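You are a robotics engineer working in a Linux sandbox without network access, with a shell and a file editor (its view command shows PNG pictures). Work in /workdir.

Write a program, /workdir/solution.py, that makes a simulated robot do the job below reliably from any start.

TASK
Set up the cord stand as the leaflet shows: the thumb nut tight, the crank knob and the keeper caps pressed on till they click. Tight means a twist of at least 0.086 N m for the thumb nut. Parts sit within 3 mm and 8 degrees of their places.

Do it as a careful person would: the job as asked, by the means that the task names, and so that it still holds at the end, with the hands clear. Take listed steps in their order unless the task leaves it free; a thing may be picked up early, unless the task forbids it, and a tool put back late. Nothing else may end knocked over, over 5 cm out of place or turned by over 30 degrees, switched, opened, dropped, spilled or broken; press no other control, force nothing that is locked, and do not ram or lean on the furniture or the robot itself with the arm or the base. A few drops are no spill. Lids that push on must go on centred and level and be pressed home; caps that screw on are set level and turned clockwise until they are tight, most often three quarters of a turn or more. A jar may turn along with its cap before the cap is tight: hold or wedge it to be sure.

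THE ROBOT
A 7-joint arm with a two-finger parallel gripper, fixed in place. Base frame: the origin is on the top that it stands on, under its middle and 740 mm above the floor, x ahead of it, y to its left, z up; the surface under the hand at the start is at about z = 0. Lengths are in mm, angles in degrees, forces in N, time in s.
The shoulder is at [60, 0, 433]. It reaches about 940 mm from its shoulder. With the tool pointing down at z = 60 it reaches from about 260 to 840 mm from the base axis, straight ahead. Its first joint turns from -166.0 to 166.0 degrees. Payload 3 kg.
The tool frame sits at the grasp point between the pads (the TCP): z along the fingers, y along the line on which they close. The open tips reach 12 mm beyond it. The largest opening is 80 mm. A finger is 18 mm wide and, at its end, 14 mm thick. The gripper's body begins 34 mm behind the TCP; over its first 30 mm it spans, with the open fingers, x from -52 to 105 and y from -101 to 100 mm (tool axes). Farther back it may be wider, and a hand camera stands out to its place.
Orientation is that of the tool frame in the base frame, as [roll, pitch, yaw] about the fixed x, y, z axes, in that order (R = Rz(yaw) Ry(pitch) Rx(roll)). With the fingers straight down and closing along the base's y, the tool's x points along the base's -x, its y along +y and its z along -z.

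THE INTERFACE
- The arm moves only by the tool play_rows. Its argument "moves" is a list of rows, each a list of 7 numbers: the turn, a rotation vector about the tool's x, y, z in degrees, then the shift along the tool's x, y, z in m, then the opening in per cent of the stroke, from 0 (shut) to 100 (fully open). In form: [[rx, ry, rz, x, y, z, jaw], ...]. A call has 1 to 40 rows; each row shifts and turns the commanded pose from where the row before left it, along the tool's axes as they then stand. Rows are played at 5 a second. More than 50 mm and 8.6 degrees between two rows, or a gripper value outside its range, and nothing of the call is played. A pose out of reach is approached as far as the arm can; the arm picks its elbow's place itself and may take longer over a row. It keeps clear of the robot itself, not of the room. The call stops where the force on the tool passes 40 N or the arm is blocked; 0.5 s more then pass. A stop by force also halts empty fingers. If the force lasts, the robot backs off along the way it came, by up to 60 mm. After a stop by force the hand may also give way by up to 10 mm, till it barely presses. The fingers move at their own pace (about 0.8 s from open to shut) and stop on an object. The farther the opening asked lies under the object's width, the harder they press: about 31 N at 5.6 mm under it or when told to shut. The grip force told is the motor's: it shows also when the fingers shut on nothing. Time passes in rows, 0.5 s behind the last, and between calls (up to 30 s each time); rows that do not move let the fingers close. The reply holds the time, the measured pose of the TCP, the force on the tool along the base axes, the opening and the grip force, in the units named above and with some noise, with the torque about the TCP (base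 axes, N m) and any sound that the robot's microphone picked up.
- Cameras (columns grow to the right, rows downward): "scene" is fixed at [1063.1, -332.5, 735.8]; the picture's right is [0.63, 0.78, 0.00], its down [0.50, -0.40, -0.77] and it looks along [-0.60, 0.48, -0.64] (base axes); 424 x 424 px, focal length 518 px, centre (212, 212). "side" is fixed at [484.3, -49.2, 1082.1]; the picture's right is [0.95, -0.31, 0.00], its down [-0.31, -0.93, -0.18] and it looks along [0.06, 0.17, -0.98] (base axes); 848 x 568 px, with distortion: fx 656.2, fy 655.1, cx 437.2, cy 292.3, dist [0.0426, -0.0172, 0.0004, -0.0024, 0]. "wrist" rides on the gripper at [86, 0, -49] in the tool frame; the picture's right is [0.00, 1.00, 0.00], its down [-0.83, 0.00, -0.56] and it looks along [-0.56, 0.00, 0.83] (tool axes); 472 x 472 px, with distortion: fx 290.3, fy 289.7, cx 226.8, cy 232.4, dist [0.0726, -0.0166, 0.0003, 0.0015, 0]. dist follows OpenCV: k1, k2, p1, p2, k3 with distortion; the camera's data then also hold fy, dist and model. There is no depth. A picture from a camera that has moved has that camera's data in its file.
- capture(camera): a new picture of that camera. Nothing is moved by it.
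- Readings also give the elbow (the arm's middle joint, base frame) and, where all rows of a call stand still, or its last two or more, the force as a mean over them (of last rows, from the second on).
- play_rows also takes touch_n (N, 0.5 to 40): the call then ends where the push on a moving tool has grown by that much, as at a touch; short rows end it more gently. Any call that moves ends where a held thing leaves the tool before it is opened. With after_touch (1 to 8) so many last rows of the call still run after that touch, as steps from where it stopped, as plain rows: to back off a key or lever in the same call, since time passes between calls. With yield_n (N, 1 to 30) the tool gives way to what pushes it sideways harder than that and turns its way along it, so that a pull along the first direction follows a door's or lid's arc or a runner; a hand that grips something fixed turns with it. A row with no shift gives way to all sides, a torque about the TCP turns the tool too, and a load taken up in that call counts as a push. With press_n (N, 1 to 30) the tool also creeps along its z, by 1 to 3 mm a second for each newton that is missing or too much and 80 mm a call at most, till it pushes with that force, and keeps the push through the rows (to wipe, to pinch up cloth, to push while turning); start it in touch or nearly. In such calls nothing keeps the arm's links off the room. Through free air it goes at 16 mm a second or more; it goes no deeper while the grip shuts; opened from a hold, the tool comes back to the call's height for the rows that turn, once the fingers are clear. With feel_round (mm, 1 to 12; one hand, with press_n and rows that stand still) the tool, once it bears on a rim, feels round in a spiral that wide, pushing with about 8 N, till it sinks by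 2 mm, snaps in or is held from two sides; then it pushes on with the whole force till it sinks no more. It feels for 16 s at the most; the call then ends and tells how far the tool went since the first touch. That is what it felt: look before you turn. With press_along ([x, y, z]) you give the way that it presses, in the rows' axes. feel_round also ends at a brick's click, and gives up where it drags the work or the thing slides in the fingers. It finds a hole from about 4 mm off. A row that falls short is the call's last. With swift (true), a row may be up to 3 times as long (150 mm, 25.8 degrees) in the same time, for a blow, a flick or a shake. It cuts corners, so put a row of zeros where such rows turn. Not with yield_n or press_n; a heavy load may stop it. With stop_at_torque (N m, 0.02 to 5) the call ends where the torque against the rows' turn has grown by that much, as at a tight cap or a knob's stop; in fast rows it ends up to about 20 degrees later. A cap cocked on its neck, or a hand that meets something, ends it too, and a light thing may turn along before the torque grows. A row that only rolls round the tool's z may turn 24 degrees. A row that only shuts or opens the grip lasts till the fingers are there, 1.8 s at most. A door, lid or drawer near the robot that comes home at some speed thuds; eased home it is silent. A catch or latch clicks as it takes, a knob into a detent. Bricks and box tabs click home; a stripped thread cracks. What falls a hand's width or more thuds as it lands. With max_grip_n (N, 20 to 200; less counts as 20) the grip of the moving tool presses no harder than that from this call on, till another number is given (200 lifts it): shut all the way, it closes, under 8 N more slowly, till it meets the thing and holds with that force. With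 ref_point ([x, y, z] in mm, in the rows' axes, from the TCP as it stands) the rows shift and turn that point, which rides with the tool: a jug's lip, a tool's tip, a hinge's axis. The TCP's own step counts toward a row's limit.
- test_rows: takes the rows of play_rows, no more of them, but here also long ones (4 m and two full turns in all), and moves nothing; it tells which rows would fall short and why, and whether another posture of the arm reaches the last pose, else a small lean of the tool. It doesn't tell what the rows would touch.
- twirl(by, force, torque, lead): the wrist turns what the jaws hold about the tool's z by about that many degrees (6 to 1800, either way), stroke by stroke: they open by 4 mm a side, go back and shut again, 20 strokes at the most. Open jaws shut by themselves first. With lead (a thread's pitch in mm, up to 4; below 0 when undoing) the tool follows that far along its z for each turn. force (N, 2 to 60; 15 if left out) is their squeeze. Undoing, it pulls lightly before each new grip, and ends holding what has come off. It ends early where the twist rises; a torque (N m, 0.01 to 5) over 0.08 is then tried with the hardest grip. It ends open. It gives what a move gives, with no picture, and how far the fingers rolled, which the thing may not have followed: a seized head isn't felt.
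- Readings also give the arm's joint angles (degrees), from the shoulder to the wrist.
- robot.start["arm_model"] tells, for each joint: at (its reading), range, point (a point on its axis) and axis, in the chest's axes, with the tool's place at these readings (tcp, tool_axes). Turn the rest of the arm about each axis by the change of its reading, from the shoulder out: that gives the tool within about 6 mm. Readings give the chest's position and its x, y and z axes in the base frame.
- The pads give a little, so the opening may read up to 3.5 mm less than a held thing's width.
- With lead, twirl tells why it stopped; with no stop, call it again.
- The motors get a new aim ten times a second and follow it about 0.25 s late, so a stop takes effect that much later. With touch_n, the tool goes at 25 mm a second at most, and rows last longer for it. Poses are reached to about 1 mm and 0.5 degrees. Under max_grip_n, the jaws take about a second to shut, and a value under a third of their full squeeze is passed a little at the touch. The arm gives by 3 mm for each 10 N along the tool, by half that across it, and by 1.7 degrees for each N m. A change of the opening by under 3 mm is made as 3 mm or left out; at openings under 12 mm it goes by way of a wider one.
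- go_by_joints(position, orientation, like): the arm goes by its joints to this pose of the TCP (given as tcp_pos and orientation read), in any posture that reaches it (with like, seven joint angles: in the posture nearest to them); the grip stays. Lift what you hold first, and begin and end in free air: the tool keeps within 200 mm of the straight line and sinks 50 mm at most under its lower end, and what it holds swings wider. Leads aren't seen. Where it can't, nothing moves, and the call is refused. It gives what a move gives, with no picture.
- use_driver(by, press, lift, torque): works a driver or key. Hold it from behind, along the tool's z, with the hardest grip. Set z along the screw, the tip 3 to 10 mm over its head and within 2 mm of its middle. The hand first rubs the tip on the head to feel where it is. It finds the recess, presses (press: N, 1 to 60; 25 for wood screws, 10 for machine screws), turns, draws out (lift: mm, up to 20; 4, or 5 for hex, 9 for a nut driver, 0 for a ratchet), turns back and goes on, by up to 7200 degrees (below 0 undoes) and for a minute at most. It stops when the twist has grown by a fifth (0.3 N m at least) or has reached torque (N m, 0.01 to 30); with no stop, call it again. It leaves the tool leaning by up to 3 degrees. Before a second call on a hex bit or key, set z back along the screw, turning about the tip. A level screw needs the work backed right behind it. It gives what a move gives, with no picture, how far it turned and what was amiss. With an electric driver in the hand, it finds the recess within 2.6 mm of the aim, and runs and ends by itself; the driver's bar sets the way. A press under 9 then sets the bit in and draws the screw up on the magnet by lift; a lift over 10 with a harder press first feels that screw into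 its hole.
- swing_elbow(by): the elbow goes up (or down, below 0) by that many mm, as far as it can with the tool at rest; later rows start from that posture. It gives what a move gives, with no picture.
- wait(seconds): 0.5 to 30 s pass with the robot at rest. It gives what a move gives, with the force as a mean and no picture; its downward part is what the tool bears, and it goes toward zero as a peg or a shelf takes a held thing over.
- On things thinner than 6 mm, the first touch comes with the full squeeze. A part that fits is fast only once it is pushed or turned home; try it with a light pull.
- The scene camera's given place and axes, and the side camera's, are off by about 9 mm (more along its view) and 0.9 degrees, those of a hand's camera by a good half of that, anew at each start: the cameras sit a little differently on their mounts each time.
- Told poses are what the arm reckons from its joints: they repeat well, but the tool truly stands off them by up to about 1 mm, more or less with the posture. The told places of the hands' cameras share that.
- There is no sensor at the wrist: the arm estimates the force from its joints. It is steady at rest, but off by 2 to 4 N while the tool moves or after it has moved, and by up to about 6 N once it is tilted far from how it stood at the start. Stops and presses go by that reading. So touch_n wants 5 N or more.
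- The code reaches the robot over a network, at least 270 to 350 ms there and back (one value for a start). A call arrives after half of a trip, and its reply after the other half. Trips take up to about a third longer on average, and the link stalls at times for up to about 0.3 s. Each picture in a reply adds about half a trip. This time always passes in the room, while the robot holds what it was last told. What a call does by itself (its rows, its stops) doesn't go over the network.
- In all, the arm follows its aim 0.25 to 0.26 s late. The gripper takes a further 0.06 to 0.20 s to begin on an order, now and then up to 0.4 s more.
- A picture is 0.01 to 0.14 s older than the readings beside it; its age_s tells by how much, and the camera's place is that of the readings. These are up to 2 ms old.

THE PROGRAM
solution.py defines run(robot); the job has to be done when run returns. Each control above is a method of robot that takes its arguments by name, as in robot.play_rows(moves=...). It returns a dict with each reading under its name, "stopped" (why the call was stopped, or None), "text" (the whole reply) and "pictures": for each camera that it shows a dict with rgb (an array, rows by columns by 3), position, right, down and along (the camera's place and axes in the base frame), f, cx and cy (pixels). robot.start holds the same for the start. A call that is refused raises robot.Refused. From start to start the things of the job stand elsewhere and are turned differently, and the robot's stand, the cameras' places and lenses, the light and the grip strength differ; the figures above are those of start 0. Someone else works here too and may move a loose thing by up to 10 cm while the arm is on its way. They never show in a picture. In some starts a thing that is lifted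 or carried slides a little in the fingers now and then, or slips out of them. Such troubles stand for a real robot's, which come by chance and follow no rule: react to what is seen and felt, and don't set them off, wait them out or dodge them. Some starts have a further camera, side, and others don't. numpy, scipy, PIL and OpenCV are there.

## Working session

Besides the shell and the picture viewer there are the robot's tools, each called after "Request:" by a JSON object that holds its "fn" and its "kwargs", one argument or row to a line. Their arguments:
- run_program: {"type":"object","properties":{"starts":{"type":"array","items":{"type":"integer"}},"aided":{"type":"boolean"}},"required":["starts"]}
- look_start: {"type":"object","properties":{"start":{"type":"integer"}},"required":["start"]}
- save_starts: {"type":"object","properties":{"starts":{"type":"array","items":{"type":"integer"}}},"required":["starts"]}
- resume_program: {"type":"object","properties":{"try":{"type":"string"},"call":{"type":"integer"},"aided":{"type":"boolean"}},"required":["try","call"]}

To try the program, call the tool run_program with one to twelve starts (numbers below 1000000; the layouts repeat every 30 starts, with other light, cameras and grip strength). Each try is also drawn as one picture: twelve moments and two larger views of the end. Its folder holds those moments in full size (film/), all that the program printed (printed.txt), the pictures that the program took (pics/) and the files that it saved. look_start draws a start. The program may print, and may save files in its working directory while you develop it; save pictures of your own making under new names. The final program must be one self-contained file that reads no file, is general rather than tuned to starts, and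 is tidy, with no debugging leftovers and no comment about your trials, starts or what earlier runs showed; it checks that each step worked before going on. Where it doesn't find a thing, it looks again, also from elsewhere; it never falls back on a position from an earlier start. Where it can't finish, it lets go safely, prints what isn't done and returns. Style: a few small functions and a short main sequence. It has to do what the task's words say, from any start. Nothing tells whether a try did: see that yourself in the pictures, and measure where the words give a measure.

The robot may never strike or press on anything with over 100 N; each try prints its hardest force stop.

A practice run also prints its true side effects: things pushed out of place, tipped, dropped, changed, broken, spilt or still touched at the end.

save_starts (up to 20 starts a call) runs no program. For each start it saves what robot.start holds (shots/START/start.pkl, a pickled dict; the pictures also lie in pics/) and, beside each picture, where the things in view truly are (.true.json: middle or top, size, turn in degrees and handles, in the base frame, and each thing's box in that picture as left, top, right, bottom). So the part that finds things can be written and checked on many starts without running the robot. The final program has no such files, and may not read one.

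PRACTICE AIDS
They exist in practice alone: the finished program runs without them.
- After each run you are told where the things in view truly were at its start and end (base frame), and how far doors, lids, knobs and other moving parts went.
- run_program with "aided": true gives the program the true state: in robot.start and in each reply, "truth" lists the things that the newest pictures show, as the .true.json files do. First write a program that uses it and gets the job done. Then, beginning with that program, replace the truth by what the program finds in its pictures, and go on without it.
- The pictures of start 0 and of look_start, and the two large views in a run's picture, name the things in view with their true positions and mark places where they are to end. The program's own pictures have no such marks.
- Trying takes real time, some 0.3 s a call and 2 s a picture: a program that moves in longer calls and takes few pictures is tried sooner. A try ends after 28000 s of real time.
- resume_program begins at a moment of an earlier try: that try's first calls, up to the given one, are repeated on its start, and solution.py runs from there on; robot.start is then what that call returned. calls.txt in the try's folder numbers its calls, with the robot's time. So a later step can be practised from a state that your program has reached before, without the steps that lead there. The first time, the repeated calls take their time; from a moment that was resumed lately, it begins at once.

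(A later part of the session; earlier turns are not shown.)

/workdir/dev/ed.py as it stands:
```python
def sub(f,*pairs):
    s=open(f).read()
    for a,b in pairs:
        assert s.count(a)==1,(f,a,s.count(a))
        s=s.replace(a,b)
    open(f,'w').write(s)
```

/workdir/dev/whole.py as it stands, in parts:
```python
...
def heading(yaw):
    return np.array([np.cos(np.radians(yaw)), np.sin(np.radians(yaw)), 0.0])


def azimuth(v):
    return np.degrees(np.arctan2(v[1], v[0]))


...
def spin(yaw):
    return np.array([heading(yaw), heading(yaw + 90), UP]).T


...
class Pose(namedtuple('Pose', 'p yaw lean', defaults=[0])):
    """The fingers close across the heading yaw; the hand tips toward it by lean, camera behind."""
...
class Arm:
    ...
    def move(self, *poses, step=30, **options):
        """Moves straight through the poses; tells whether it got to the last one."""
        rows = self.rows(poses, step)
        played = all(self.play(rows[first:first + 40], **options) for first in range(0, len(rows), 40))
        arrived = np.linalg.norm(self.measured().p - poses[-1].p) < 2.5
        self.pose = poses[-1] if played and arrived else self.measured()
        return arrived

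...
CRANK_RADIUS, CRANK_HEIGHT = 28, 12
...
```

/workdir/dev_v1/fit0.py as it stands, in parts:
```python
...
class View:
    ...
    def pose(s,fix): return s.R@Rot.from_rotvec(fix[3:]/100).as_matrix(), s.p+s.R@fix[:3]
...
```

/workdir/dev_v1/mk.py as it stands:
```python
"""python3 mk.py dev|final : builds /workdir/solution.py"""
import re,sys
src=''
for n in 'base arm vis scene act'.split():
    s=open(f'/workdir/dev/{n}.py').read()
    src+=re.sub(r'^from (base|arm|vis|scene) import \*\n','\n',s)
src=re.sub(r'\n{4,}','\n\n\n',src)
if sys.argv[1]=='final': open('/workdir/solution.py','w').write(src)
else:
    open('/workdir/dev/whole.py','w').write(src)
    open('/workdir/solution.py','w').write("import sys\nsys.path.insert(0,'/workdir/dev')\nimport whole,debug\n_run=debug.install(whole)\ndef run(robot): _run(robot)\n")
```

```bash
cd /workdir/dev; cat act.py
```

```text
from scene import *

# ---------------------------------------------------------------- grasps

# A way to take a part. opening: of the fingers on their way down; width: between them once shut; lay, height:
# the hand's lean and height for setting the part down; ready: it is held upright and can be mounted at once.
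Grasp = namedtuple('Grasp', 'cost pose opening width lay height ready')
LAST_RESORT = 150


def foot(kind):
    return STEM if kind is EYE else kind.height / 2


def tip_height(lean):
    return 13 * np.cos(np.radians(lean)) + 9 * abs(np.sin(np.radians(lean)))


def fittings(part, aim, width):
    """The grasp aimed at, kept off the floor, and for tight places narrower and higher ones: (cost, pose, opening).
    One with the very tips of the fingers is a last resort."""
    highest = part.centre[2] + max(0.3 * min(part.kind.height, 26) * abs(part.axis[2]) - 2, part.kind.grip - 12)
    for opening, price in (width + 18, 0), (width + 9, 16):
        points = aim.p + hand_points(opening) @ aim.R.T
        least = max((floor_at(points, 2) + 1.5 - points[:, 2]).max(), 0)
        for lift in 0, 4, 8:
            excess = aim.p[2] + least + lift - tip_height(aim.lean) - highest
            if excess < 0 or excess < 5 and not lift:
                yield price + least + 4 * lift + LAST_RESORT * (excess > 0), aim.raised(least + lift), opening


def yaws_along(direction, price):
    """The hand's yaws along that heading, either way round, each with a cost for being askew."""
    return [(direction + side + skew, price * abs(skew)) for side in (0, 180) for skew in range(-30, 31, 15)]


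def side_grasps(part, yaws):
    """Grasps across the part's axis. What is not upright is turned on the way to the work spot."""
    kind = part.kind
    steady = np.degrees(np.arctan2(kind.radius, kind.height / 2)) / 3
    goals = (0, 0), (90, 80), (-90, 80), (180, 130 * sided(kind))
    for (yaw, cost), lean, (goal, price) in product(yaws, LEANS, goals):
        tilt = np.degrees(np.arctan2(part.axis @ heading(yaw), part.axis[2]))
        lay = np.clip(lean + wrap(goal - tilt), LEANS[0] - 5 * (kind.height > 50), LEANS[-1])
        off = abs(wrap(tilt + lay - lean - goal))
        new_up, rest = tilted(yaw, lean - lay), half_height(kind, tilt + lay - lean)
        offset = kind.grip * part.axis * np.sign(part.axis @ tilted(yaw, lean) + 1e-6)
        shortfall = max(tip_height(lay) - rest - offset @ new_up, 0)
        if off <= steady and shortfall < 11.5:
            ready = lean == 0 and price == 0 and abs(wrap(tilt - goal)) < 1
            cost += price + shortfall + 10 * off / steady + (abs(lean) + abs(lay)) / 10 + (0 if ready else 30)
            aim = Pose(part.centre + offset + shortfall * new_up, yaw, lean)
            for extra, pose, opening in fittings(part, aim, kind.gap):
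                height = rest + (pose.p - part.centre) @ new_up
                yield Grasp(cost + extra, pose, opening, kind.gap, lay, height, ready and extra < LAST_RESORT)


def carrying_grasps(part, turns):
    """Grasps that bring a part to the work spot as it lies. turns: the hand's yaws against its axis."""
    kind = part.kind
    for turn, lean, shift in product(turns, LEANS[1::2], (0, -5, 5)):
        yaw, cost = azimuth(part.axis) + turn, 120 + abs(shift) + wrap(4 * turn) ** 2 / 240 + abs(lean) / 5
        span = round(2 * half_height(kind, np.degrees(np.arccos(part.axis @ heading(yaw + 90) / 1.0001))))
        for extra, pose, opening in fittings(part, Pose(part.centre + shift * heading(yaw), yaw, lean), span):
            height = half_height(kind, part.tilt) + pose.p[2] - part.centre[2]
            yield Grasp(cost + extra, pose, opening, min(kind.height, kind.gap), lean, height, False)


def eye_grasps(eye, stem):
    """A guide eye is handled as a rod, and taken by the faces of its ring or by the rim, whichever stand upright.
    To get it out of a tight place, the stem will do too."""
    by_faces = Part(EYE._replace(height=2 * STEM, hub=4), eye.centre, -stem)
    by_rim = by_faces._replace(kind=by_faces.kind._replace(gap=2 * EYE.radius, grip=2))
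    if stem[2] == -1:
        return [*side_grasps(by_faces, yaws_along(azimuth(eye.axis) + 90, 4)),
                *side_grasps(by_rim, [(azimuth(eye.axis) + side, 25) for side in (0, 180)])]
    pieces = [Part(EYE._replace(radius=4), eye.centre + along * stem, heading(azimuth(stem))) for along in (20, 32)]
    return [*side_grasps(by_rim if abs(eye.axis[2]) > 0.7 else by_faces, yaws_along(azimuth(stem), 4)),
            *(way for piece in pieces for way in carrying_grasps(piece, [turn for turn, _ in yaws_along(0, 0)]))]


def grasps(arm, part, crank):
    """All ways to take a round part; the wheel is taken so that its crank can end at +x."""
    yaws = [(yaw, 0) for yaw in range(0, 360, 15)]
    if 1 < part.tilt < 179:
        return [*side_grasps(part, yaws_along(azimuth(part.axis), 2)), *carrying_grasps(part, range(0, 360, 15))]
    if part.kind is WHEEL:
        yaws = [(crank + aim, arm.strain(Pose(np.array([*AXLE[:2], 100]), aim)) + abs(wrap(2 * aim)) / 10)
                for aim in (-45, -20, 0, 20, 45, 135, 160, 180, 200, 225)]
    return side_grasps(part, yaws)


# ---------------------------------------------------------------- taking and setting down

def close_on(scene, pose, grasp):
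    """Moves the open fingers to the pose and shuts them; opens them again unless they find the part's width.
    A part that is only to be set down may be held askew."""
    arm = scene.arm
    arm.grip(grasp.opening)
    if not (arm.move(pose.backed(15), step=5, touch_n=12) and arm.move(pose, step=1.5, touch_n=12)):
        raise Trouble('the fingers did not get down to the part')
    arm.grip(0)
    if not arm.holds(grasp.width) and not grasp.ready and grasp.width < arm.gap < grasp.opening - 8:
        grasp = grasp._replace(width=round(arm.gap + 1))
    if not arm.holds(grasp.width):
        arm.grip(grasp.opening)
        raise Trouble('the fingers did not find the part')
    scene.held = grasp


def check_held(scene):
    if not scene.arm.holds(scene.held.width):
        raise Trouble('the part has slipped')


def take(scene, part, ways):
    """Checks from just above that the part is still there, and grips it.
    A part that has been found at the same place before is only hidden if it does not show."""
    arm, ways = scene.arm, [way._replace(cost=way.cost + 60 * sum(map(way.pose.resembles, scene.tried))) for way in ways]
    grasp = scene.go(ways, part, short=lambda pose: pose.backed(45))
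    scene.tried.append(grasp.pose)
    if part.cover(scene.look()) < 0.3 and scene.tries(part) < 2:
        raise Trouble('the part is no longer there')
    close_on(scene, grasp.pose, grasp)
    scene.forget(part)
    arm.load = np.hypot(part.kind.radius, foot(part.kind) + part.kind.grip)
    return grasp


def let_go(scene):
    """Opens the fingers a little and lifts them clear."""
    arm = scene.arm
    if arm.opening == 0:
        arm.grip(arm.gap + 13)
    scene.held, arm.load = None, 0
    arm.move(arm.way_up(arm.pose)[0], step=15)


def wrist_turn(arm, goal):
    """How far the wrist turns on the way to the goal, and how far from its middle it ends."""
    now, then = (wrap(pose.yaw - arm.bearing(pose.p) - 45) for pose in (arm.pose, goal))
    return abs(then - now) + abs(then)


def set_down(scene, kind):
    """Puts the held part on a free spot of the table where the hand can come at it from all sides.
    A lying part is laid across the arm's reach, since the hand leans best to the sides."""
    arm, held, spots = scene.arm, scene.held, grid(range(-390, 451, 30), range(-260, 100, 30), 0)
    by_ends, options = kind is not EYE and abs(held.width - kind.gap) > 2, []
    for spot in spots[floor_at(spots, 70) == 0]:
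        cramped = (scene.clutter_at(circle(spot, UP, 140, 24)) > 0).any()
        cost = 40 * cramped + (99 - scene.room(spot[None])) / 2 + max(abs(arm.distance(spot) - 480) - 80, 0) / 4
        cost += np.linalg.norm(spot - arm.pose.p) / 15
        for turn in (-20, 0, 20, 180) if by_ends else (-90, 70, 90, 110):
            pose = Pose(spot + held.height * UP, arm.bearing(spot) + turn, held.lay)
            options.append((cost + wrist_turn(arm, pose) / 20, pose, held.width + 12))
    pose = scene.go(options, short=lambda pose: pose.raised(20))[1]
    arm.move(pose.raised(-1), step=1.5, touch_n=10)
    scene.expect(kind, arm.pose.p if arm.gap > 3 else arm.shut_at)
    let_go(scene)


def fetch(scene, kind):
    """Ends with such a part upright in the fingers. Gives the height of the grasp over the part's foot,
    and the yaws of the hand at which the part is turned as the leaflet shows."""
    for _ in range(5):
        part, views = scene.find(kind)
        crank = crank_angle(views, part) if kind is WHEEL else 0
        ways = eye_grasps(part, stem_direction(views, part)) if kind is EYE else grasps(scene.arm, part, crank)
        grasp = take(scene, part, ways)
        if grasp.ready:
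            across = 90 * (grasp.width == kind.gap)
            aims = {EYE: (across, across + 180), WHEEL: [grasp.pose.yaw - crank]}.get(kind, range(0, 360, 15))
            return grasp.pose.p[2] - part.centre[2] + foot(kind), aims
        set_down(scene, kind)
    raise Trouble('the part does not stay upright')


# ---------------------------------------------------------------- mounting

# A part, the post it goes on, the height of its foot there, and the push that it needs.
Step = namedtuple('Step', 'kind post seat push', defaults=[0])
STEPS = [*[Step(EYE, socket, 23, 15) for socket in SOCKETS],
         Step(DISC, STUD, 49), Step(DISC, STUD, 55), Step(SPRING, STUD, 61), Step(NUT, STUD, 83),
         Step(ROLLER, ROLLER_PIN, 49), Step(WHEEL, AXLE, 49), Step(KNOB, CRANK_PIN, 61, 22),
         *[Step(SPOOL, spindle, 23) for spindle in SPINDLES],
         *[Step(CAP, spindle, 80, 22) for spindle in SPINDLES], Step(CAP, AXLE, 73, 22)]
NUT_RUN, NUT_TORQUE = 6, 0.16


def lower(scene, step, hang, aims):
    """Lowers the held part onto its post. If it slips there, it may have dropped on, and is taken again."""
    arm, kind, post, width = scene.arm, step.kind, step.post, scene.held.width
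    seat, length = np.array([post.x, post.y, step.seat + hang]), post.top - step.seat
    options = [(wrist_turn(arm, Pose(seat, aim)) / 20, Pose(seat, aim), width + 12) for aim in aims]
    home = scene.go(options, Part(kind, seat, UP), short=lambda pose: pose.raised(length + 11))[1]
    arm.sounds = ''
    if arm.holds(width) and arm.move(home.raised(length - 5), step=1.3, touch_n=8):
        arm.move(home, step=2, touch_n=8)
    if not arm.holds(width) and np.hypot(*(arm.shut_at - seat)[:2]) < 15:
        close_on(scene, home.raised(4 * bool(kind.bevel)), scene.held)
    check_held(scene)
    return home


def push_home(scene, step, home):
    """Feels for the hole if the part bears on the post's tip, and pushes it home: caps and knob till they click."""
    arm, kind, length = scene.arm, step.kind, step.post.top - step.seat
    if arm.pose.p[2] > home.p[2] + length - 4:
        arm.press(10, feel_round=5)
    if step.push or arm.pose.p[2] > home.p[2] + 3:
        arm.press(step.push or 8)
    if kind.bevel and 'snap' not in arm.sounds:
        arm.press(30)
    check_held(scene)
    if 'snap' not in arm.sounds if kind.bevel else arm.pose.p[2] > home.p[2] + min(7, length / 2):
        arm.move(home.raised(length + 11), step=5)
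        raise Trouble('the part does not go on')


def tighten(arm):
    """Runs the nut down the stud until the twist has risen to the torque."""
    start = arm.measured().p[2]
    for _ in range(8):
        arm.reply = arm.robot.twirl(by=720, force=15, torque=NUT_TORQUE, lead=1.0)
        arm.pose, arm.opening = arm.measured(), arm.gap
        if 'rose to the torque' in arm.reply['text'] and start - arm.pose.p[2] > NUT_RUN / 2:
            return
    raise Trouble('the nut does not get tight')


def swing_crank(arm):
    """Leads the knob round to +x. The wheel may spin off as the grip ends, so the fingers first open only a little."""
    axle = np.array([AXLE.x, AXLE.y, arm.pose.p[2]])
    start = azimuth(arm.pose.p - axle)
    angles = np.linspace(start, 0, int(abs(start) / 8) + 2)
    arm.move(*[Pose(axle + CRANK_RADIUS * heading(a), arm.pose.yaw + a - start) for a in angles], step=1.5, touch_n=10)
    arm.grip(KNOB.gap + 2.5)
    arm.play([arm.row()] * 8)
    arm.grip(KNOB.gap + 12)


def check_seated(scene, step):
    kind, post = step.kind, step.post
    centre = np.array([post.x, post.y, step.seat + foot(kind) - NUT_RUN * (kind is NUT)])
    part = Part(kind, centre, heading(0) if kind is EYE else UP)
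    views = [scene.look_at(centre, 150, turn, part=part) for turn in (-15, 105)]
    if max(part.cover(view) for view in views) < 0.3:
        raise Trouble('the part is not in its place')
    scene.mounted.append(part)
    scene.needed.remove(kind)
    scene.posts.append(Post(post.x, post.y, kind.radius, centre[2] + half_height(kind, part.tilt)))


def crank_pin(scene):
    wheel = Part(WHEEL, np.array([AXLE.x, AXLE.y, 55.0]), UP)
    views = [scene.look_at(wheel.centre, 150, turn, part=wheel) for turn in (-75, 45, 165)]
    x, y, _ = wheel.centre + CRANK_RADIUS * heading(crank_angle(views, wheel))
    return CRANK_PIN._replace(x=x, y=y)


def mount(scene, step):
    if step.kind is KNOB:
        step = step._replace(post=crank_pin(scene))
    home = lower(scene, step, *fetch(scene, step.kind))
    push_home(scene, step, home)
    if step.kind is NUT:
        tighten(scene.arm)
    if step.kind is KNOB:
        swing_crank(scene.arm)
        step = step._replace(post=CRANK_PIN)
    let_go(scene)
    check_seated(scene, step)


def empty_hand(scene, kind):
    """After a mishap: sets down what the fingers still hold, or notes where they lost it."""
    arm = scene.arm
    if arm.opening == 0 and arm.gap > 3:
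        return set_down(scene, kind)
    if scene.held:
        scene.expect(kind, arm.shut_at)
    let_go(scene)


def persist(scene, step):
    """Does the step, and begins it anew after a mishap."""
    scene.tried.clear()
    for _ in range(10):
        try:
            return mount(scene, step)
        except Trouble as trouble:
            print(f'{step.kind.name}: {trouble}')
            empty_hand(scene, step.kind)
    raise Trouble(f'the {step.kind.name} could not be mounted')


def withdraw(scene):
    """Lowers whatever is still held till it bears, lets go and lifts the hand clear."""
    arm = scene.arm
    if arm.opening == 0 and arm.gap > 3:
        arm.move(arm.pose.raised(15 - arm.pose.p[2]), step=3, touch_n=10)
    let_go(scene)


def run(robot):
    scene = Scene(robot, [step.kind for step in STEPS])
    try:
        scene.explore()
        for step in STEPS:
            persist(scene, step)
        print('The cord stand is set up.')
    except (Trouble, robot.Refused) as trouble:
        print(f'Stopped: {trouble}. Not mounted:', ', '.join(kind.name for kind in scene.needed))
    withdraw(scene)
```

```bash
cd /workdir; ls runs | tail -12; ls runs/047* | head; cat dev/st.sh dev/sm.sh dev/ev.sh dev/lg.sh; cat dev/debug.py
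```

```text
046_start100
046_start101
046_start102
046_start105
046_start107
046_start112
046_start92
046_start97
047_start105
047_start66
047_start73
047_start82
runs/047_start105:
calls.txt
clutter.png
data.pkl
film
film.png
log.txt
pics
printed.txt
solution.py
#!/bin/bash
# st.sh run from to : the events of one step
sed -n "/^> mount.*$2/,/^> mount.*$3/p" ../runs/$1/log.txt | grep -E "^! (mount|DROP)|^> (take|mount|survey)|  hyp|carry False|left the tool|NEW|refused|TOUCH.*$4" | grep -v "touch_n': 6" | sed -E 's/ J \[[^]]*\]//; s/ \| c[^@]*@/ @/; s/ +/ /g; s/ \[call ([0-9]+)\]/ #\1/; s/ truth d=/ e/' | cut -c1-140
#!/bin/bash
# short summary of the logs of a run
for d in /workdir/runs/$1_start*; do echo "== $(basename $d) refused $(grep -c 'travel refused' $d/log.txt) takes $(grep -c '> take' $d/log.txt) $(grep '^cpu' $d/log.txt | cut -c1-8)"; grep -E "^! (mount|explore)|Error|thud|left the tool|stops so far: .*[0-9] N'\]|crack" $d/log.txt | grep -v "stops so far" | cut -c1-${2:-170} | uniq -c | head -${3:-8}; done
#!/bin/bash
# events of a log
grep -E "^! (DROP|mount)|^> (take|set_down|survey)|  hyp|  stem|left the tool|refused|feel_round|TOUCH.*" $1/log.txt | sed -E 's/ J \[[^]]*\]//; s/ t[0-9]+ az-?[0-9]+ truth/ truth/; s/guide eye|tension disc|keeper cap|cord spool|thumb nut|pinch roller|crank knob|measuring wheel//; s/ +/ /g; s/.press_along.: \[[^]]*\]//' | cut -c1-${2:-150}
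#!/bin/bash
# compact view of a run's log
grep -v -E "^   #.*(go_by_joints 0  t.*\] $|play_rows [0-9]+  t=[0-9]+ .*[0-9]\] $|'touch_n': 12.*[0-9]\] $)" $1/log.txt | sed -E 's/ J \[[^]]*\]//; s/ t[0-9]+ az-?[0-9]+ truth/ truth/' | cut -c1-${2:-250}
"""development only: wraps the solution's functions with logging"""
import functools,time,traceback,pickle,numpy as np
from spy import Spy,log
def install(M,mods=()):
    S={}
    def loc(p): a=S['scene'].arm; return (np.array(p)-a.calib[:3])@a.turn
    def truth(kind,near):
        T=[t for t in (S['spy'].truth or []) if t['name'].split()[-1]==kind.name.split()[-1]]
        if not T: return 'no truth'
        t=min(T,key=lambda t:np.linalg.norm(loc(t['centre'])-near))
        return f"truth d={loc(t['centre'])-near} tilt {t.get('tilt')} yaw {M.wrap(t.get('yaw',0)-S['scene'].arm.calib[3]):.0f}"
    def fmt(x):
        if isinstance(x,M.Part): return f'{x.kind.name}@{x.centre} t{x.tilt:.0f} az{M.azimuth(x.axis):.0f}'
        if isinstance(x,M.Pose): return f'P({x.p} y{M.wrap(x.yaw):.0f} l{x.lean:.0f})'
        if isinstance(x,M.Grasp): return f'G(c{x.cost:.0f} {fmt(x.pose)} w{x.width}/{x.opening} lay{x.lay:.0f} h{x.height:.0f} {x.ready})'
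        if isinstance(x,M.Step): return f'{x.kind.name} {x.seat}'
        if isinstance(x,M.Kind): return x.name
        if isinstance(x,(M.Scene,M.Arm)): return ''
        if isinstance(x,M.View): return 'V'
        if isinstance(x,(list,tuple,range)): return '['+' '.join(fmt(y) for y in list(x)[:6])+']'
        if isinstance(x,(float,np.floating)): return f'{x:.2f}'
        return str(x)
    def wrap(owner,name,after=None,pre=True):
        f=getattr(owner,name,None)
        if f is None: return
        @functools.wraps(f)
        def g(*a,**k):
            if pre: log(f'> {name}',*map(fmt,a),f'[call {S["spy"].n}]')
            try: r=f(*a,**k)
            except M.Trouble as e: log(f'! {name} TROUBLE',e); raise
            if after: after(r,*a,**k)
            return r
        for o in (owner,)+(tuple(mods) if owner is M else ()):
            if hasattr(o,name): setattr(o,name,g)
    init=M.Scene.__init__
    def ini(self,robot,n): S['scene']=self; init(self,robot,n)
    M.Scene.__init__=ini
    def explored(r,sc):
        log('calib',np.round(sc.arm.calib,2).tolist()); log('loose',[f'{d:.1f} '+fmt(p) for d,p in sc.loose])
        import cv2; cv2.imwrite('clutter.png',np.uint8(np.clip(sc.clutter,0,255))[::-1])
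    wrap(M.Scene,'explore',explored)
    def hyp(r,views,kind,near):
        log('  hyp',' | '.join(f'c{h[0]:.1f} m{h[1]:.1f} t{h[2].tilt:.0f}' for h in r[:3]),fmt(r[0][2])+' '+truth(kind,r[0][2].centre) if r else '')
        S.setdefault('hyp',[]).append((kind.name,near,[v.picture for v in views],S['spy'].truth))
    wrap(M,'hypotheses',hyp,False)
    wrap(M.Scene,'inspect'); wrap(M.Scene,'survey')
    wrap(M.Part,'cover',lambda r,p,v:log(f'  cover {r:.2f}',fmt(p),truth(p.kind,p.centre)),False)
    for n in 'mount set_down lower push_home tighten check_seated empty_hand'.split(): wrap(M,n)
    wrap(M,'take',None,False)
    wrap(M.Scene,'carry',lambda r,sc,g: log('  carry',r,fmt(g),f'd{sc.arm.distance(g.p):.0f} rel{M.wrap(g.yaw-sc.arm.bearing(g.p),-135):.0f}',np.round(sc.arm.reply['joint angles']).tolist(),'' if r else sc.arm.reply['stopped']),False)
    wrap(M,'stem_direction',lambda r,v,e:S.__setitem__('stem',r) or log('  stem',np.round(r,2).tolist(),f'az{M.azimuth(r):.0f}',truth(e.kind,e.centre)),False)
    import json,os
    cfg=json.load(open('/workdir/dev/inject.json'))
    if 'steps' in cfg: M.STEPS[:]=[M.STEPS[i] for i in cfg['steps']]
    if cfg.get('flick'):
        mount0=M.mount
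        def mount(sc,step):
            mount0(sc,step)
            if step.kind is not M.KNOB: return
            arm=sc.arm
            def wheel():
                arm.look(); return loc([t for t in S['spy'].truth if t['name'].endswith('knob')][0]['centre'])
            log('FLICK first',wheel()-[108,20,74])
            for yaw in 0,30,60,90,120,150,180,210:
                pose=M.Pose(wheel()+[0,0,6],yaw)
                if arm.strain(pose)>40 or not arm.travel(pose.raised(30),pose,34): continue
                arm.move(pose,step=3); arm.grip(0); arm.press(22); M.swing_crank(arm); M.let_go(sc)
                log('FLICK',yaw,wheel()-[108,20,74])
        M.mount=mount
    play=M.Arm.play
    def iplay(arm,rows,**k):
        sc=S['scene']
        if cfg and sc.held and arm.opening==0 and arm.gap>3 and not k and len(rows)>1 and S.get('drops',0)<cfg['max']:
            rng=S.setdefault('rng',np.random.default_rng(int(abs(arm.robot.start['tcp_pos'][0])*10)+cfg['seed']))
            if rng.random()<cfg['p']*min(len(rows),30)/30 and S.setdefault('per',{}).get(S['kind'],0)<cfg['per']:
                S['drops']=S.get('drops',0)+1; S['per'][S['kind']]=S['per'].get(S['kind'],0)+1
                n=rng.integers(len(rows)); o=min((arm.gap+6)/0.8,100)
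                opened=[r[:6]+[o] for r in rows[n:n+2]]
                arm.robot.play_rows(moves=rows[:n]+opened+[[0]*6+[o]]*2)
                arm.reply=dict(arm.robot.play_rows(moves=[[0]*7]),stopped='the held thing left the tool'); arm.shut_at=arm.measured().p
                log('! DROP',S['kind'],fmt(arm.measured()),f'row {n}/{len(rows)}')
                return False
        return play(arm,rows,**k)
    M.Arm.play=iplay
    fetch=M.fetch
    def fe(scene,kind): S['kind']=kind.name; return fetch(scene,kind)
    M.fetch=fe
    wrap(M.Scene,'go',lambda r,*a,**k: isinstance(r,M.Grasp) and log('> take',fmt(r),f'd{S["scene"].arm.distance(r.pose.p):.0f} rel{M.wrap(r.pose.yaw-S["scene"].arm.bearing(r.pose.p),-135):.0f} [call {S["spy"].n}]'),False)
    go=M.Scene.go
    def go2(sc,options,target=None,**k):
        options=list(options)
        try: return go(sc,options,target,**k)
        except M.Trouble:
            log('  nogo',len(options),'options',fmt(target),'near:',[f'{d:.0f} '+fmt(p) for d,p in sc.loose if target and np.hypot(*(p.centre-target.centre)[:2])<90])
            S.setdefault('nogo',[]).append(dict(loose=[(d,p.kind.name,p.centre,p.axis) for d,p in sc.loose],posts=[tuple(p) for p in sc.posts],target=target and (target.kind.name,target.centre,target.axis),stem=S.get('stem')))
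            raise
    M.Scene.go=go2
    wrap(M.Arm,'travel',lambda r,arm,goal,last,o: r or log('  travel refused',fmt(last),f'd{arm.distance(last.p):.0f} rel{M.wrap(last.yaw-arm.bearing(last.p),-135):.0f}'),False)
    wrap(M,'crank_angle',lambda r,v,w:log('  crank',r,truth(w.kind,w.centre)),False)
    look=M.Arm.look
    def lk(self):
        v=look(self)
        K=S.setdefault('known',{})
        for t in S['spy'].truth or []:
            n=t['name'].split()[-1]; c=np.array(t['centre'])
            if n in('spool','knob','cap','wheel','roller','spring','nut','eye','disc') and not any(np.linalg.norm(c-k)<2.5 for k in K.setdefault(n,[])):
                K[n].append(c); p=loc(c)
                if S['scene'].balance is not None and np.linalg.norm(p-self.measured().p)>32 and not(abs(p[0])<125 and abs(p[1])<60 and p[2]>40): log('  NEW',n,p,t.get('tilt'),f'[call {S["spy"].n}]')
        if self.opening==0 and S['spy'].truth:
            m=self.measured(); T=[t for t in S['spy'].truth if np.linalg.norm(loc(t['centre'])-m.p)<32]
            log('  inhand',[(t['name'],(loc(t['centre'])-m.p)@m.R,t.get('tilt')) for t in T],'tcp err',m.p-self.pose.p)
        return v
    M.Arm.look=lk
    if hasattr(M,'check_held') and S.get('extra',True):
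        ch=M.check_held
        def chk(scene):
            arm=scene.arm
            S.setdefault('held',[]).append((S['kind'],S['spy'].n,arm.look().picture,arm.measured(),S['spy'].truth,arm.reply['finger_gap'])); return ch(scene)
        M.check_held=chk
    def run(robot):
        S['spy']=Spy(robot); t=time.process_time()
        try: M.run(S['spy'])
        except Exception: log(traceback.format_exc()); raise
        finally:
            log('cpu',time.process_time()-t)
            if S.get('scene') is not None: pickle.dump(dict(calib=S['scene'].arm.calib,balance=S['scene'].balance,hyp=S.get('hyp'),nogo=S.get('nogo'),clutter=S['scene'].clutter,start={k:v for k,v in robot.start.items() if k!='pictures'},seat=S.get('seat'),held=[(a,b,c,tuple(d),e,f) for a,b,c,d,e,f in S.get('held',[])]),open('data.pkl','wb'))
    return run
```

```bash
cd /workdir; cat dev/spy.py; for d in runs/047_*; do echo == $d; grep -n -i -E "stops so far|stopped|force stop" $d/log.txt $d/printed.txt $d/calls.txt | cut -c1-230 | head -8; done
```

```text
"""development wrapper: logs calls, stores pictures"""
import pickle,builtins,numpy as np,time,traceback
np.set_printoptions(precision=1,suppress=True,linewidth=200)
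_f=[None]
def log(*a):
    if _f[0] is None: _f[0]=open('log.txt','w')
    builtins.print(*a,file=_f[0],flush=True)
SKIP=('time','tcp_pos','orientation','force','ft_torque','finger_gap','gripper_force','joint angles','elbow','chest position','chest axes',"joints allow a turn about the tool's z of",'mean force')
class Spy:
    def __init__(s,robot,verbose=True):
        s._r=robot; s.start=robot.start; s.Refused=robot.Refused; s.n=0; s.last=robot.start; s.verbose=verbose; s.truth=robot.start.get('truth'); s.tests=0
    def __getattr__(s,name):
        f=getattr(s._r,name)
        def call(**kw):
            r=f(**kw); s.n+=1
            if 'truth' in r and r['truth']: s.truth=r['truth']
            if name=='test_rows':
                s.tests+=1
                if r.get('would fall short') and s.verbose: log('      test:',r['text'][:130].replace('\n',' | '))
            elif name!='capture':
                s.last=r
                if 'heard' in r['text'] and not s.__dict__.get('hk'): s.hk=1; log('KEYS',{k:v for k,v in r.items() if 'hear' in k})
                ex=[l.replace("the force on the tool changed by as much as was asked; the commanded pose now lies on the row's line, as far along as the tool got",'TOUCH')[:260] for l in r['text'].split('\n') if l.split(':')[0] not in SKIP]
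                if s.verbose: log(f'   #{s.n}',name,len(kw.get('moves',[])),{k:v for k,v in kw.items() if k not in('moves','position','orientation','like')} or '',f"t={r['time']:.0f}",r['tcp_pos'],'F',r['force'],'gap',r['finger_gap'],r['gripper_force'],'J',[round(j) for j in r['joint angles']],ex or '')
            return r
        return call
== runs/047_start105
runs/047_start105/log.txt:241:   #280 play_rows 1  t=434 [612.7, -252.2, 96.2] F [0.4, -1.6, 1.5] gap 33.5 2.1 J [-26, 43, 1, 109, 0, 30, -70] ['stops so far: 1, the hardest at 46 N', 'stopped in row 1: the force on the tool passe
runs/047_start105/log.txt:242:   #281 play_rows 10 {'press_n': 22, 'press_along': [0.001746227171291926, 0.0, 0.9999984753441709]} t=438 [615.6, -253.9, 90.5] F [-0.5, -3.0, 21.5] gap 14.8 21.5 J [-26, 44, 1, 109, 0, 29, -70] ['st
runs/047_start105/log.txt:243:   #282 play_rows 2 {'touch_n': 10} t=440 [615.5, -253.9, 90.5] F [2.1, -4.5, 22.4] gap 14.8 22.0 J [-26, 44, 1, 109, 0, 29, -70] ['stops so far: 1, the hardest at 46 N']
runs/047_start105/log.txt:244:   #283 play_rows 1  t=442 [615.4, -253.8, 90.7] F [-0.4, -0.8, 1.3] gap 18.7 0.2 J [-26, 44, 1, 109, 0, 29, -70] ['stops so far: 1, the hardest at 46 N']
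runs/047_start105/log.txt:245:   #284 play_rows 8  t=444 [615.4, -253.8, 90.7] F [-0.4, -0.8, 1.3] gap 18.7 0.1 J [-26, 44, 1, 109, 0, 29, -70] ['stops so far: 1, the hardest at 46 N']
runs/047_start105/log.txt:246:   #285 play_rows 1  t=446 [617.1, -255.6, 90.8] F [3.4, -4.2, -1.7] gap 26.1 0.1 J [-26, 44, 1, 109, 0, 28, -70] ['stops so far: 1, the hardest at 46 N']
runs/047_start105/log.txt:247:   #286 play_rows 6  t=448 [613.6, -252.1, 158.3] F [-1.2, -0.6, -0.5] gap 27.7 0.1 J [-26, 35, 2, 112, 0, 36, -70] ['stops so far: 1, the hardest at 46 N']
runs/047_start105/log.txt:249:   #289 play_rows 2  t=450 [613.4, -252.2, 170.4] F [-0.5, 0.4, -1.6] gap 27.7 0.1 J [-26, 34, 2, 112, 0, 37, -70] ['stops so far: 1, the hardest at 46 N']
== runs/047_start66
runs/047_start66/log.txt:205:   #235 play_rows 1  t=376 [491.2, 59.3, 83.8] F [-1.0, -0.4, 0.9] gap 18.7 0.4 J [8, 30, 0, 145, 2, 5, 81] ['stops so far: 1, the hardest at 40 N', 'stopped in row 1: the force on the tool passed its 
runs/047_start66/log.txt:206:   #236 play_rows 10 {'press_n': 22, 'press_along': [1.1259108546574672e-18, 0.0, 1.0]} t=380 [491.0, 58.6, 83.7] F [-7.7, -2.9, 23.4] gap 15.1 25.1 J [7, 30, 0, 145, 2, 4, 81] ['stops so far: 1, the h
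runs/047_start66/log.txt:207:   #237 play_rows 2 {'touch_n': 10} t=382 [490.7, 59.0, 83.6] F [-4.7, -3.6, 22.3] gap 15.1 25.1 J [9, 30, 0, 145, 3, 4, 83] ['stops so far: 1, the hardest at 40 N']
runs/047_start66/log.txt:208:   #238 play_rows 1  t=384 [490.6, 59.3, 83.6] F [-0.8, -1.4, 0.2] gap 18.0 0.1 J [9, 30, 0, 145, 3, 4, 83] ['stops so far: 1, the hardest at 40 N']
runs/047_start66/log.txt:209:   #239 play_rows 8  t=386 [490.7, 59.3, 83.6] F [-0.8, -1.8, 0.4] gap 18.0 0.0 J [9, 30, 0, 145, 3, 4, 83] ['stops so far: 1, the hardest at 40 N']
runs/047_start66/log.txt:210:   #240 play_rows 1  t=387 [490.7, 59.3, 83.7] F [-1.7, 0.2, 1.0] gap 28.1 0.0 J [9, 30, 0, 145, 3, 4, 83] ['stops so far: 1, the hardest at 40 N']
runs/047_start66/log.txt:211:   #241 play_rows 6  t=390 [488.8, 59.6, 162.8] F [-0.9, -1.5, 0.8] gap 28.1 0.1 J [11, 15, -3, 150, 2, 15, 84] ['stops so far: 1, the hardest at 40 N']
runs/047_start66/log.txt:213:   #244 play_rows 2  t=392 [488.7, 59.3, 169.6] F [-0.7, -0.7, 0.8] gap 28.1 0.0 J [11, 14, -3, 150, 2, 16, 84] ['stops so far: 1, the hardest at 40 N']
== runs/047_start73
runs/047_start73/log.txt:270:   #311 play_rows 1  t=501 [613.6, -181.2, 95.7] F [1.8, -0.6, 2.0] gap 35.6 0.0 J [-20, 40, 2, 115, 0, 27, -64] ['stops so far: 1, the hardest at 48 N', 'stopped in row 1: the force on the tool passed
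runs/047_start73/log.txt:271:   #312 play_rows 10 {'press_n': 22, 'press_along': [0.0017466901105661968, 0.0, 0.9999984745356653]} t=505 [616.5, -183.2, 94.0] F [2.6, -2.9, 20.9] gap 14.2 32.1 J [-20, 41, 1, 115, -1, 26, -63] ['st
runs/047_start73/log.txt:272:   #313 play_rows 4 {'touch_n': 10} t=507 [615.8, -183.8, 93.9] F [7.0, -3.8, 18.2] gap 14.2 32.7 J [-19, 41, 1, 115, 0, 25, -61] ['stops so far: 1, the hardest at 48 N']
runs/047_start73/log.txt:273:   #314 play_rows 1  t=509 [615.6, -183.9, 94.0] F [-1.0, -1.1, 0.5] gap 18.4 0.1 J [-19, 41, 1, 115, 0, 25, -61] ['stops so far: 1, the hardest at 48 N']
runs/047_start73/log.txt:274:   #315 play_rows 8  t=512 [615.6, -183.9, 94.0] F [-1.0, -1.1, 0.6] gap 18.4 0.2 J [-19, 41, 1, 115, 0, 25, -61] ['stops so far: 1, the hardest at 48 N']
runs/047_start73/log.txt:275:   #316 play_rows 1  t=513 [617.4, -186.2, 94.1] F [5.1, -4.0, -1.5] gap 27.2 0.0 J [-19, 41, 0, 115, 0, 25, -60] ['stops so far: 1, the hardest at 48 N']
runs/047_start73/log.txt:276:   #317 play_rows 6  t=515 [612.8, -182.5, 159.9] F [0.9, -0.5, 1.0] gap 28.3 0.0 J [-20, 32, 1, 118, 0, 32, -61] ['stops so far: 1, the hardest at 48 N']
runs/047_start73/log.txt:278:   #320 play_rows 2  t=517 [612.8, -183.1, 170.4] F [0.7, 0.9, 1.1] gap 28.3 0.0 J [-20, 30, 2, 118, 1, 33, -61] ['stops so far: 1, the hardest at 48 N']
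== runs/047_start82
runs/047_start82/log.txt:214:   #251 play_rows 1  t=407 [492.6, 61.8, 95.6] F [-2.1, 3.0, 4.2] gap 24.1 1.1 J [6, 28, 2, 146, 1, 3, 51] ['stops so far: 1, the hardest at 40 N', 'stopped in row 1: the force on the tool passed its l
runs/047_start82/log.txt:215:   #252 play_rows 10 {'press_n': 22, 'press_along': [0.003494492721515237, 0.0, 0.9999938942416695]} t=410 [490.4, 58.7, 90.2] F [-11.5, -8.3, 19.2] gap 14.5 28.3 J [6, 29, 2, 146, 1, 3, 51] ['stops so
runs/047_start82/log.txt:216:   #253 play_rows 3 {'touch_n': 10} t=412 [489.7, 58.8, 89.6] F [-9.1, -6.9, 18.8] gap 14.5 28.3 J [6, 29, 2, 146, 2, 3, 52] ['stops so far: 1, the hardest at 40 N']
runs/047_start82/log.txt:217:   #254 play_rows 1  t=414 [489.6, 58.9, 89.7] F [-0.1, 1.7, 0.5] gap 18.5 0.0 J [6, 29, 2, 146, 2, 4, 52] ['stops so far: 1, the hardest at 40 N']
runs/047_start82/log.txt:218:   #255 play_rows 8  t=416 [489.6, 58.9, 89.8] F [-0.1, 1.5, 0.6] gap 18.5 0.0 J [6, 29, 2, 146, 2, 4, 52] ['stops so far: 1, the hardest at 40 N']
runs/047_start82/log.txt:219:   #256 play_rows 1  t=418 [486.8, 56.4, 90.0] F [-6.9, -2.3, 4.3] gap 26.9 0.0 J [6, 29, 2, 146, 2, 4, 52] ['stops so far: 1, the hardest at 40 N']
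runs/047_start82/log.txt:220:   #257 play_rows 6  t=420 [487.8, 60.1, 163.0] F [1.5, 2.0, 2.6] gap 28.6 0.0 J [6, 15, 2, 150, 3, 13, 53] ['stops so far: 1, the hardest at 40 N']
runs/047_start82/log.txt:222:   #260 play_rows 2  t=422 [488.1, 59.6, 170.1] F [-0.6, 2.5, 2.0] gap 28.6 0.1 J [6, 14, 2, 151, 4, 14, 51] ['stops so far: 1, the hardest at 40 N']
```

```bash
cd /workdir; sed -n 222,246p runs/047_start105/log.txt | sed -E 's/ J \[[^]]*\]//' | cut -c1-330; echo; sed -n 195,207p runs/047_start66/log.txt | sed -E 's/ J \[[^]]*\]//' | cut -c1-330; grep FLICK runs/047_*/log.txt | cut -c1-90
```

```text
FLICK 30 [-0.1 -1.2  0. ]
   #259 play_rows 2  t=402 [614.1, -253.3, 170.3] F [-1.2, -0.8, -1.7] gap 28.5 0.1 
   #260 go_by_joints 0  t=404 [614.2, -254.4, 170.3] F [-0.1, 0.4, 0.1] gap 28.5 0.1 
   #261 play_rows 1  t=405 [614.1, -254.3, 170.0] F [-0.1, 0.5, 0.2] gap 34.3 0.2 
   #263 play_rows 3  t=407 [614.4, -254.4, 110.6] F [-1.7, 0.2, 1.1] gap 34.3 0.1 
   #264 play_rows 10  t=410 [614.3, -254.2, 83.3] F [-0.9, -0.1, 9.1] gap 34.3 0.2 
   #265 play_rows 1  t=411 [615.3, -253.3, 83.4] F [-0.2, 1.1, 8.0] gap 15.2 22.0 
   #266 play_rows 10 {'press_n': 22, 'press_along': [-0.0034906939473209483, 0.0, 0.9999939075093238]} t=414 [615.6, -253.5, 83.3] F [-4.0, 3.9, 20.7] gap 15.2 22.4 
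   #267 play_rows 2 {'touch_n': 10} t=415 [615.6, -253.6, 83.2] F [-4.9, 3.7, 22.4] gap 15.2 21.7 
   #268 play_rows 1  t=418 [615.4, -253.5, 83.3] F [-0.3, -0.2, 0.9] gap 18.3 0.0 
   #269 play_rows 8  t=420 [615.5, -253.5, 83.3] F [-0.4, 0.0, 0.8] gap 18.3 0.0 
   #270 play_rows 1  t=421 [615.5, -253.5, 83.4] F [-0.2, 0.0, 0.8] gap 28.1 0.0 
   #271 play_rows 6  t=423 [613.1, -253.8, 160.7] F [-0.5, -0.8, -0.1] gap 28.1 0.2 
FLICK 60 [-0.8 -0.5  0. ]
   #274 play_rows 2  t=425 [613.1, -254.1, 169.9] F [0.0, -1.2, 0.5] gap 28.1 0.0 
   #275 go_by_joints 0  t=427 [613.6, -252.8, 169.6] F [0.0, 0.8, -0.3] gap 28.1 0.0 
   #276 play_rows 1  t=428 [613.6, -252.8, 169.7] F [0.0, 0.8, -0.2] gap 34.3 0.1 
   #278 play_rows 3  t=430 [613.9, -253.2, 110.6] F [-0.4, -0.6, 0.8] gap 34.3 0.1 
   #279 play_rows 10  t=433 [615.0, -254.0, 95.8] F [-12.6, 3.0, 36.4] gap 37.1 6.0 
   #280 play_rows 1  t=434 [612.7, -252.2, 96.2] F [0.4, -1.6, 1.5] gap 33.5 2.1 ['stops so far: 1, the hardest at 46 N', 'stopped in row 1: the force on the tool passed its limit at 46 N (the readings are from after the stop); the commanded pose is now the measured one']
   #281 play_rows 10 {'press_n': 22, 'press_along': [0.001746227171291926, 0.0, 0.9999984753441709]} t=438 [615.6, -253.9, 90.5] F [-0.5, -3.0, 21.5] gap 14.8 21.5 ['stops so far: 1, the hardest at 46 N']
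   #282 play_rows 2 {'touch_n': 10} t=440 [615.5, -253.9, 90.5] F [2.1, -4.5, 22.4] gap 14.8 22.0 ['stops so far: 1, the hardest at 46 N']
   #283 play_rows 1  t=442 [615.4, -253.8, 90.7] F [-0.4, -0.8, 1.3] gap 18.7 0.2 ['stops so far: 1, the hardest at 46 N']
   #284 play_rows 8  t=444 [615.4, -253.8, 90.7] F [-0.4, -0.8, 1.3] gap 18.7 0.1 ['stops so far: 1, the hardest at 46 N']
   #285 play_rows 1  t=446 [617.1, -255.6, 90.8] F [3.4, -4.2, -1.7] gap 26.1 0.1 ['stops so far: 1, the hardest at 46 N']

   #221 go_by_joints 0  t=358 [488.2, 60.1, 169.8] F [0.0, -0.6, 0.5] gap 79.9 0.1 
   #223 play_rows 2  t=359 [488.5, 60.1, 149.3] F [-1.0, -0.8, 2.0] gap 79.9 0.0 
  cover 0.62 crank knob@[108.  20.  74.] t0 az0 truth d=[-0.3 -0.5  0. ] tilt 0 yaw 149
  cover 0.39 crank knob@[108.  20.  74.] t0 az0 truth d=[-0.3 -0.5  0. ] tilt 0 yaw 149
FLICK first [-0.3 -0.5  0. ]
   #229 play_rows 2  t=364 [488.5, 59.9, 170.1] F [-0.4, -0.1, 0.4] gap 79.9 0.1 
   #230 go_by_joints 0  t=369 [488.9, 59.5, 170.6] F [-1.4, 0.0, 0.0] gap 79.9 0.1 
   #231 play_rows 1  t=371 [488.9, 59.5, 170.5] F [-1.2, 0.0, 0.1] gap 34.3 0.1 
   #233 play_rows 3  t=372 [488.6, 59.4, 110.1] F [-2.1, 0.3, 2.0] gap 34.3 0.1 
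   #234 play_rows 10  t=375 [489.6, 59.3, 83.7] F [-4.1, -0.1, 12.9] gap 33.4 0.0 
   #235 play_rows 1  t=376 [491.2, 59.3, 83.8] F [-1.0, -0.4, 0.9] gap 18.7 0.4 ['stops so far: 1, the hardest at 40 N', 'stopped in row 1: the force on the tool passed its limit at 40 N (the readings are from after the stop); the commanded pose is now the measured one']
   #236 play_rows 10 {'press_n': 22, 'press_along': [1.1259108546574672e-18, 0.0, 1.0]} t=380 [491.0, 58.6, 83.7] F [-7.7, -2.9, 23.4] gap 15.1 25.1 ['stops so far: 1, the hardest at 40 N']
   #237 play_rows 2 {'touch_n': 10} t=382 [490.7, 59.0, 83.6] F [-4.7, -3.6, 22.3] gap 15.1 25.1 ['stops so far: 1, the hardest at 40 N']
runs/047_start105/log.txt:FLICK first [-0.8 -0.5  0. ]
runs/047_start105/log.txt:FLICK 0 [-0.8 -0.5  0. ]
runs/047_start105/log.txt:FLICK 30 [-0.1 -1.2  0. ]
runs/047_start105/log.txt:FLICK 60 [-0.8 -0.5  0. ]
runs/047_start105/log.txt:FLICK 90 [-4.3 -1.2  0. ]
runs/047_start105/log.txt:FLICK 120 [-4.3  1.6  0. ]
runs/047_start105/log.txt:FLICK 150 [-3.6  2.4  0. ]
runs/047_start105/log.txt:FLICK 180 [-3.6  0.9  0. ]
runs/047_start105/log.txt:FLICK 210 [-4.3  0.2  0. ]
runs/047_start66/log.txt:FLICK first [-0.3 -0.5  0. ]
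runs/047_start66/log.txt:FLICK 60 [-0.3  2.3  0. ]
runs/047_start66/log.txt:FLICK 90 [-0.3  0.9  0. ]
runs/047_start66/log.txt:FLICK 120 [-1.7  0.9  0. ]
runs/047_start66/log.txt:FLICK 150 [-1.7  0.9  0. ]
runs/047_start66/log.txt:FLICK 180 [-1.   1.6  0. ]
runs/047_start66/log.txt:FLICK 210 [-1.   1.6  0. ]
runs/047_start73/log.txt:FLICK first [-1.8 -1.1  0. ]
runs/047_start73/log.txt:FLICK 0 [-1.1 -0.4  0. ]
runs/047_start73/log.txt:FLICK 30 [-0.4  0.3  0. ]
runs/047_start73/log.txt:FLICK 60 [-1.1  1.   0. ]
runs/047_start73/log.txt:FLICK 90 [-3.3  0.3  0. ]
runs/047_start73/log.txt:FLICK 120 [-3.3  0.3  0. ]
runs/047_start73/log.txt:FLICK 150 [-3.3  0.3  0. ]
runs/047_start73/log.txt:FLICK 180 [-2.6 -0.4  0. ]
runs/047_start73/log.txt:FLICK 210 [-2.6 -1.8  0. ]
runs/047_start82/log.txt:FLICK first [-1.2  0.   0. ]
runs/047_start82/log.txt:FLICK 60 [-1.2  0.   0. ]
runs/047_start82/log.txt:FLICK 90 [-2.  -0.7  0. ]
runs/047_start82/log.txt:FLICK 120 [-1.9  0.7  0. ]
runs/047_start82/log.txt:FLICK 150 [-1.9  2.2  0. ]
runs/047_start82/log.txt:FLICK 180 [-2.6  2.9  0. ]
runs/047_start82/log.txt:FLICK 210 [-1.9  2.2  0. ]
```

```bash
cd /workdir/dev; cat ed.py; python3 - <<'E'
from ed import sub
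sub('act.py',("""    start = azimuth(arm.pose.p - axle)
    angles = np.linspace(start, 0, int(abs(start) / 8) + 2)
    arm.move(*[Pose(axle + CRANK_RADIUS * heading(a), arm.pose.yaw + a - start) for a in angles], step=1.5, touch_n=10)
""","""    crank = arm.pose.p - axle
    turns = np.linspace(0, -azimuth(crank), int(abs(azimuth(crank)) / 8) + 2)
    arm.move(*[Pose(axle + spin(turn) @ crank, arm.pose.yaw + turn) for turn in turns], step=1.5, touch_n=10)
"""))
E
echo '{"max":8,"per":1,"seed":5,"p":0.6}' > inject.json; python3 mk.py dev; grep -c DROP ../runs/046_start10[127]/log.txt; head -3 ../runs/046_start102/log.txt | cut -c1-100
```

```text
def sub(f,*pairs):
    s=open(f).read()
    for a,b in pairs:
        assert s.count(a)==1,(f,a,s.count(a))
        s=s.replace(a,b)
    open(f,'w').write(s)
undefined: set() lines 1325 longest 126
eye [(0, 0, 0, 44, 8), (51, 50, -40, 40, 18), (44, 50, -32, 45, 8)]
../runs/046_start101/log.txt:1
../runs/046_start102/log.txt:3
../runs/046_start107/log.txt:3
> explore  [call 0]
   #1 play_rows 1  t=2 [516.1, -203.2, 281.2] F [0.1, 0.0, 0.1] gap 79.9 0.2 J [-21, 5, -3, 137, 0, 
   #2 go_by_joints 0  t=3 [488.7, -31.7, 290.6] F [0.7, -1.1, 1.8] gap 79.9 0.0 J [-4, -6, 0, 150, 0
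```

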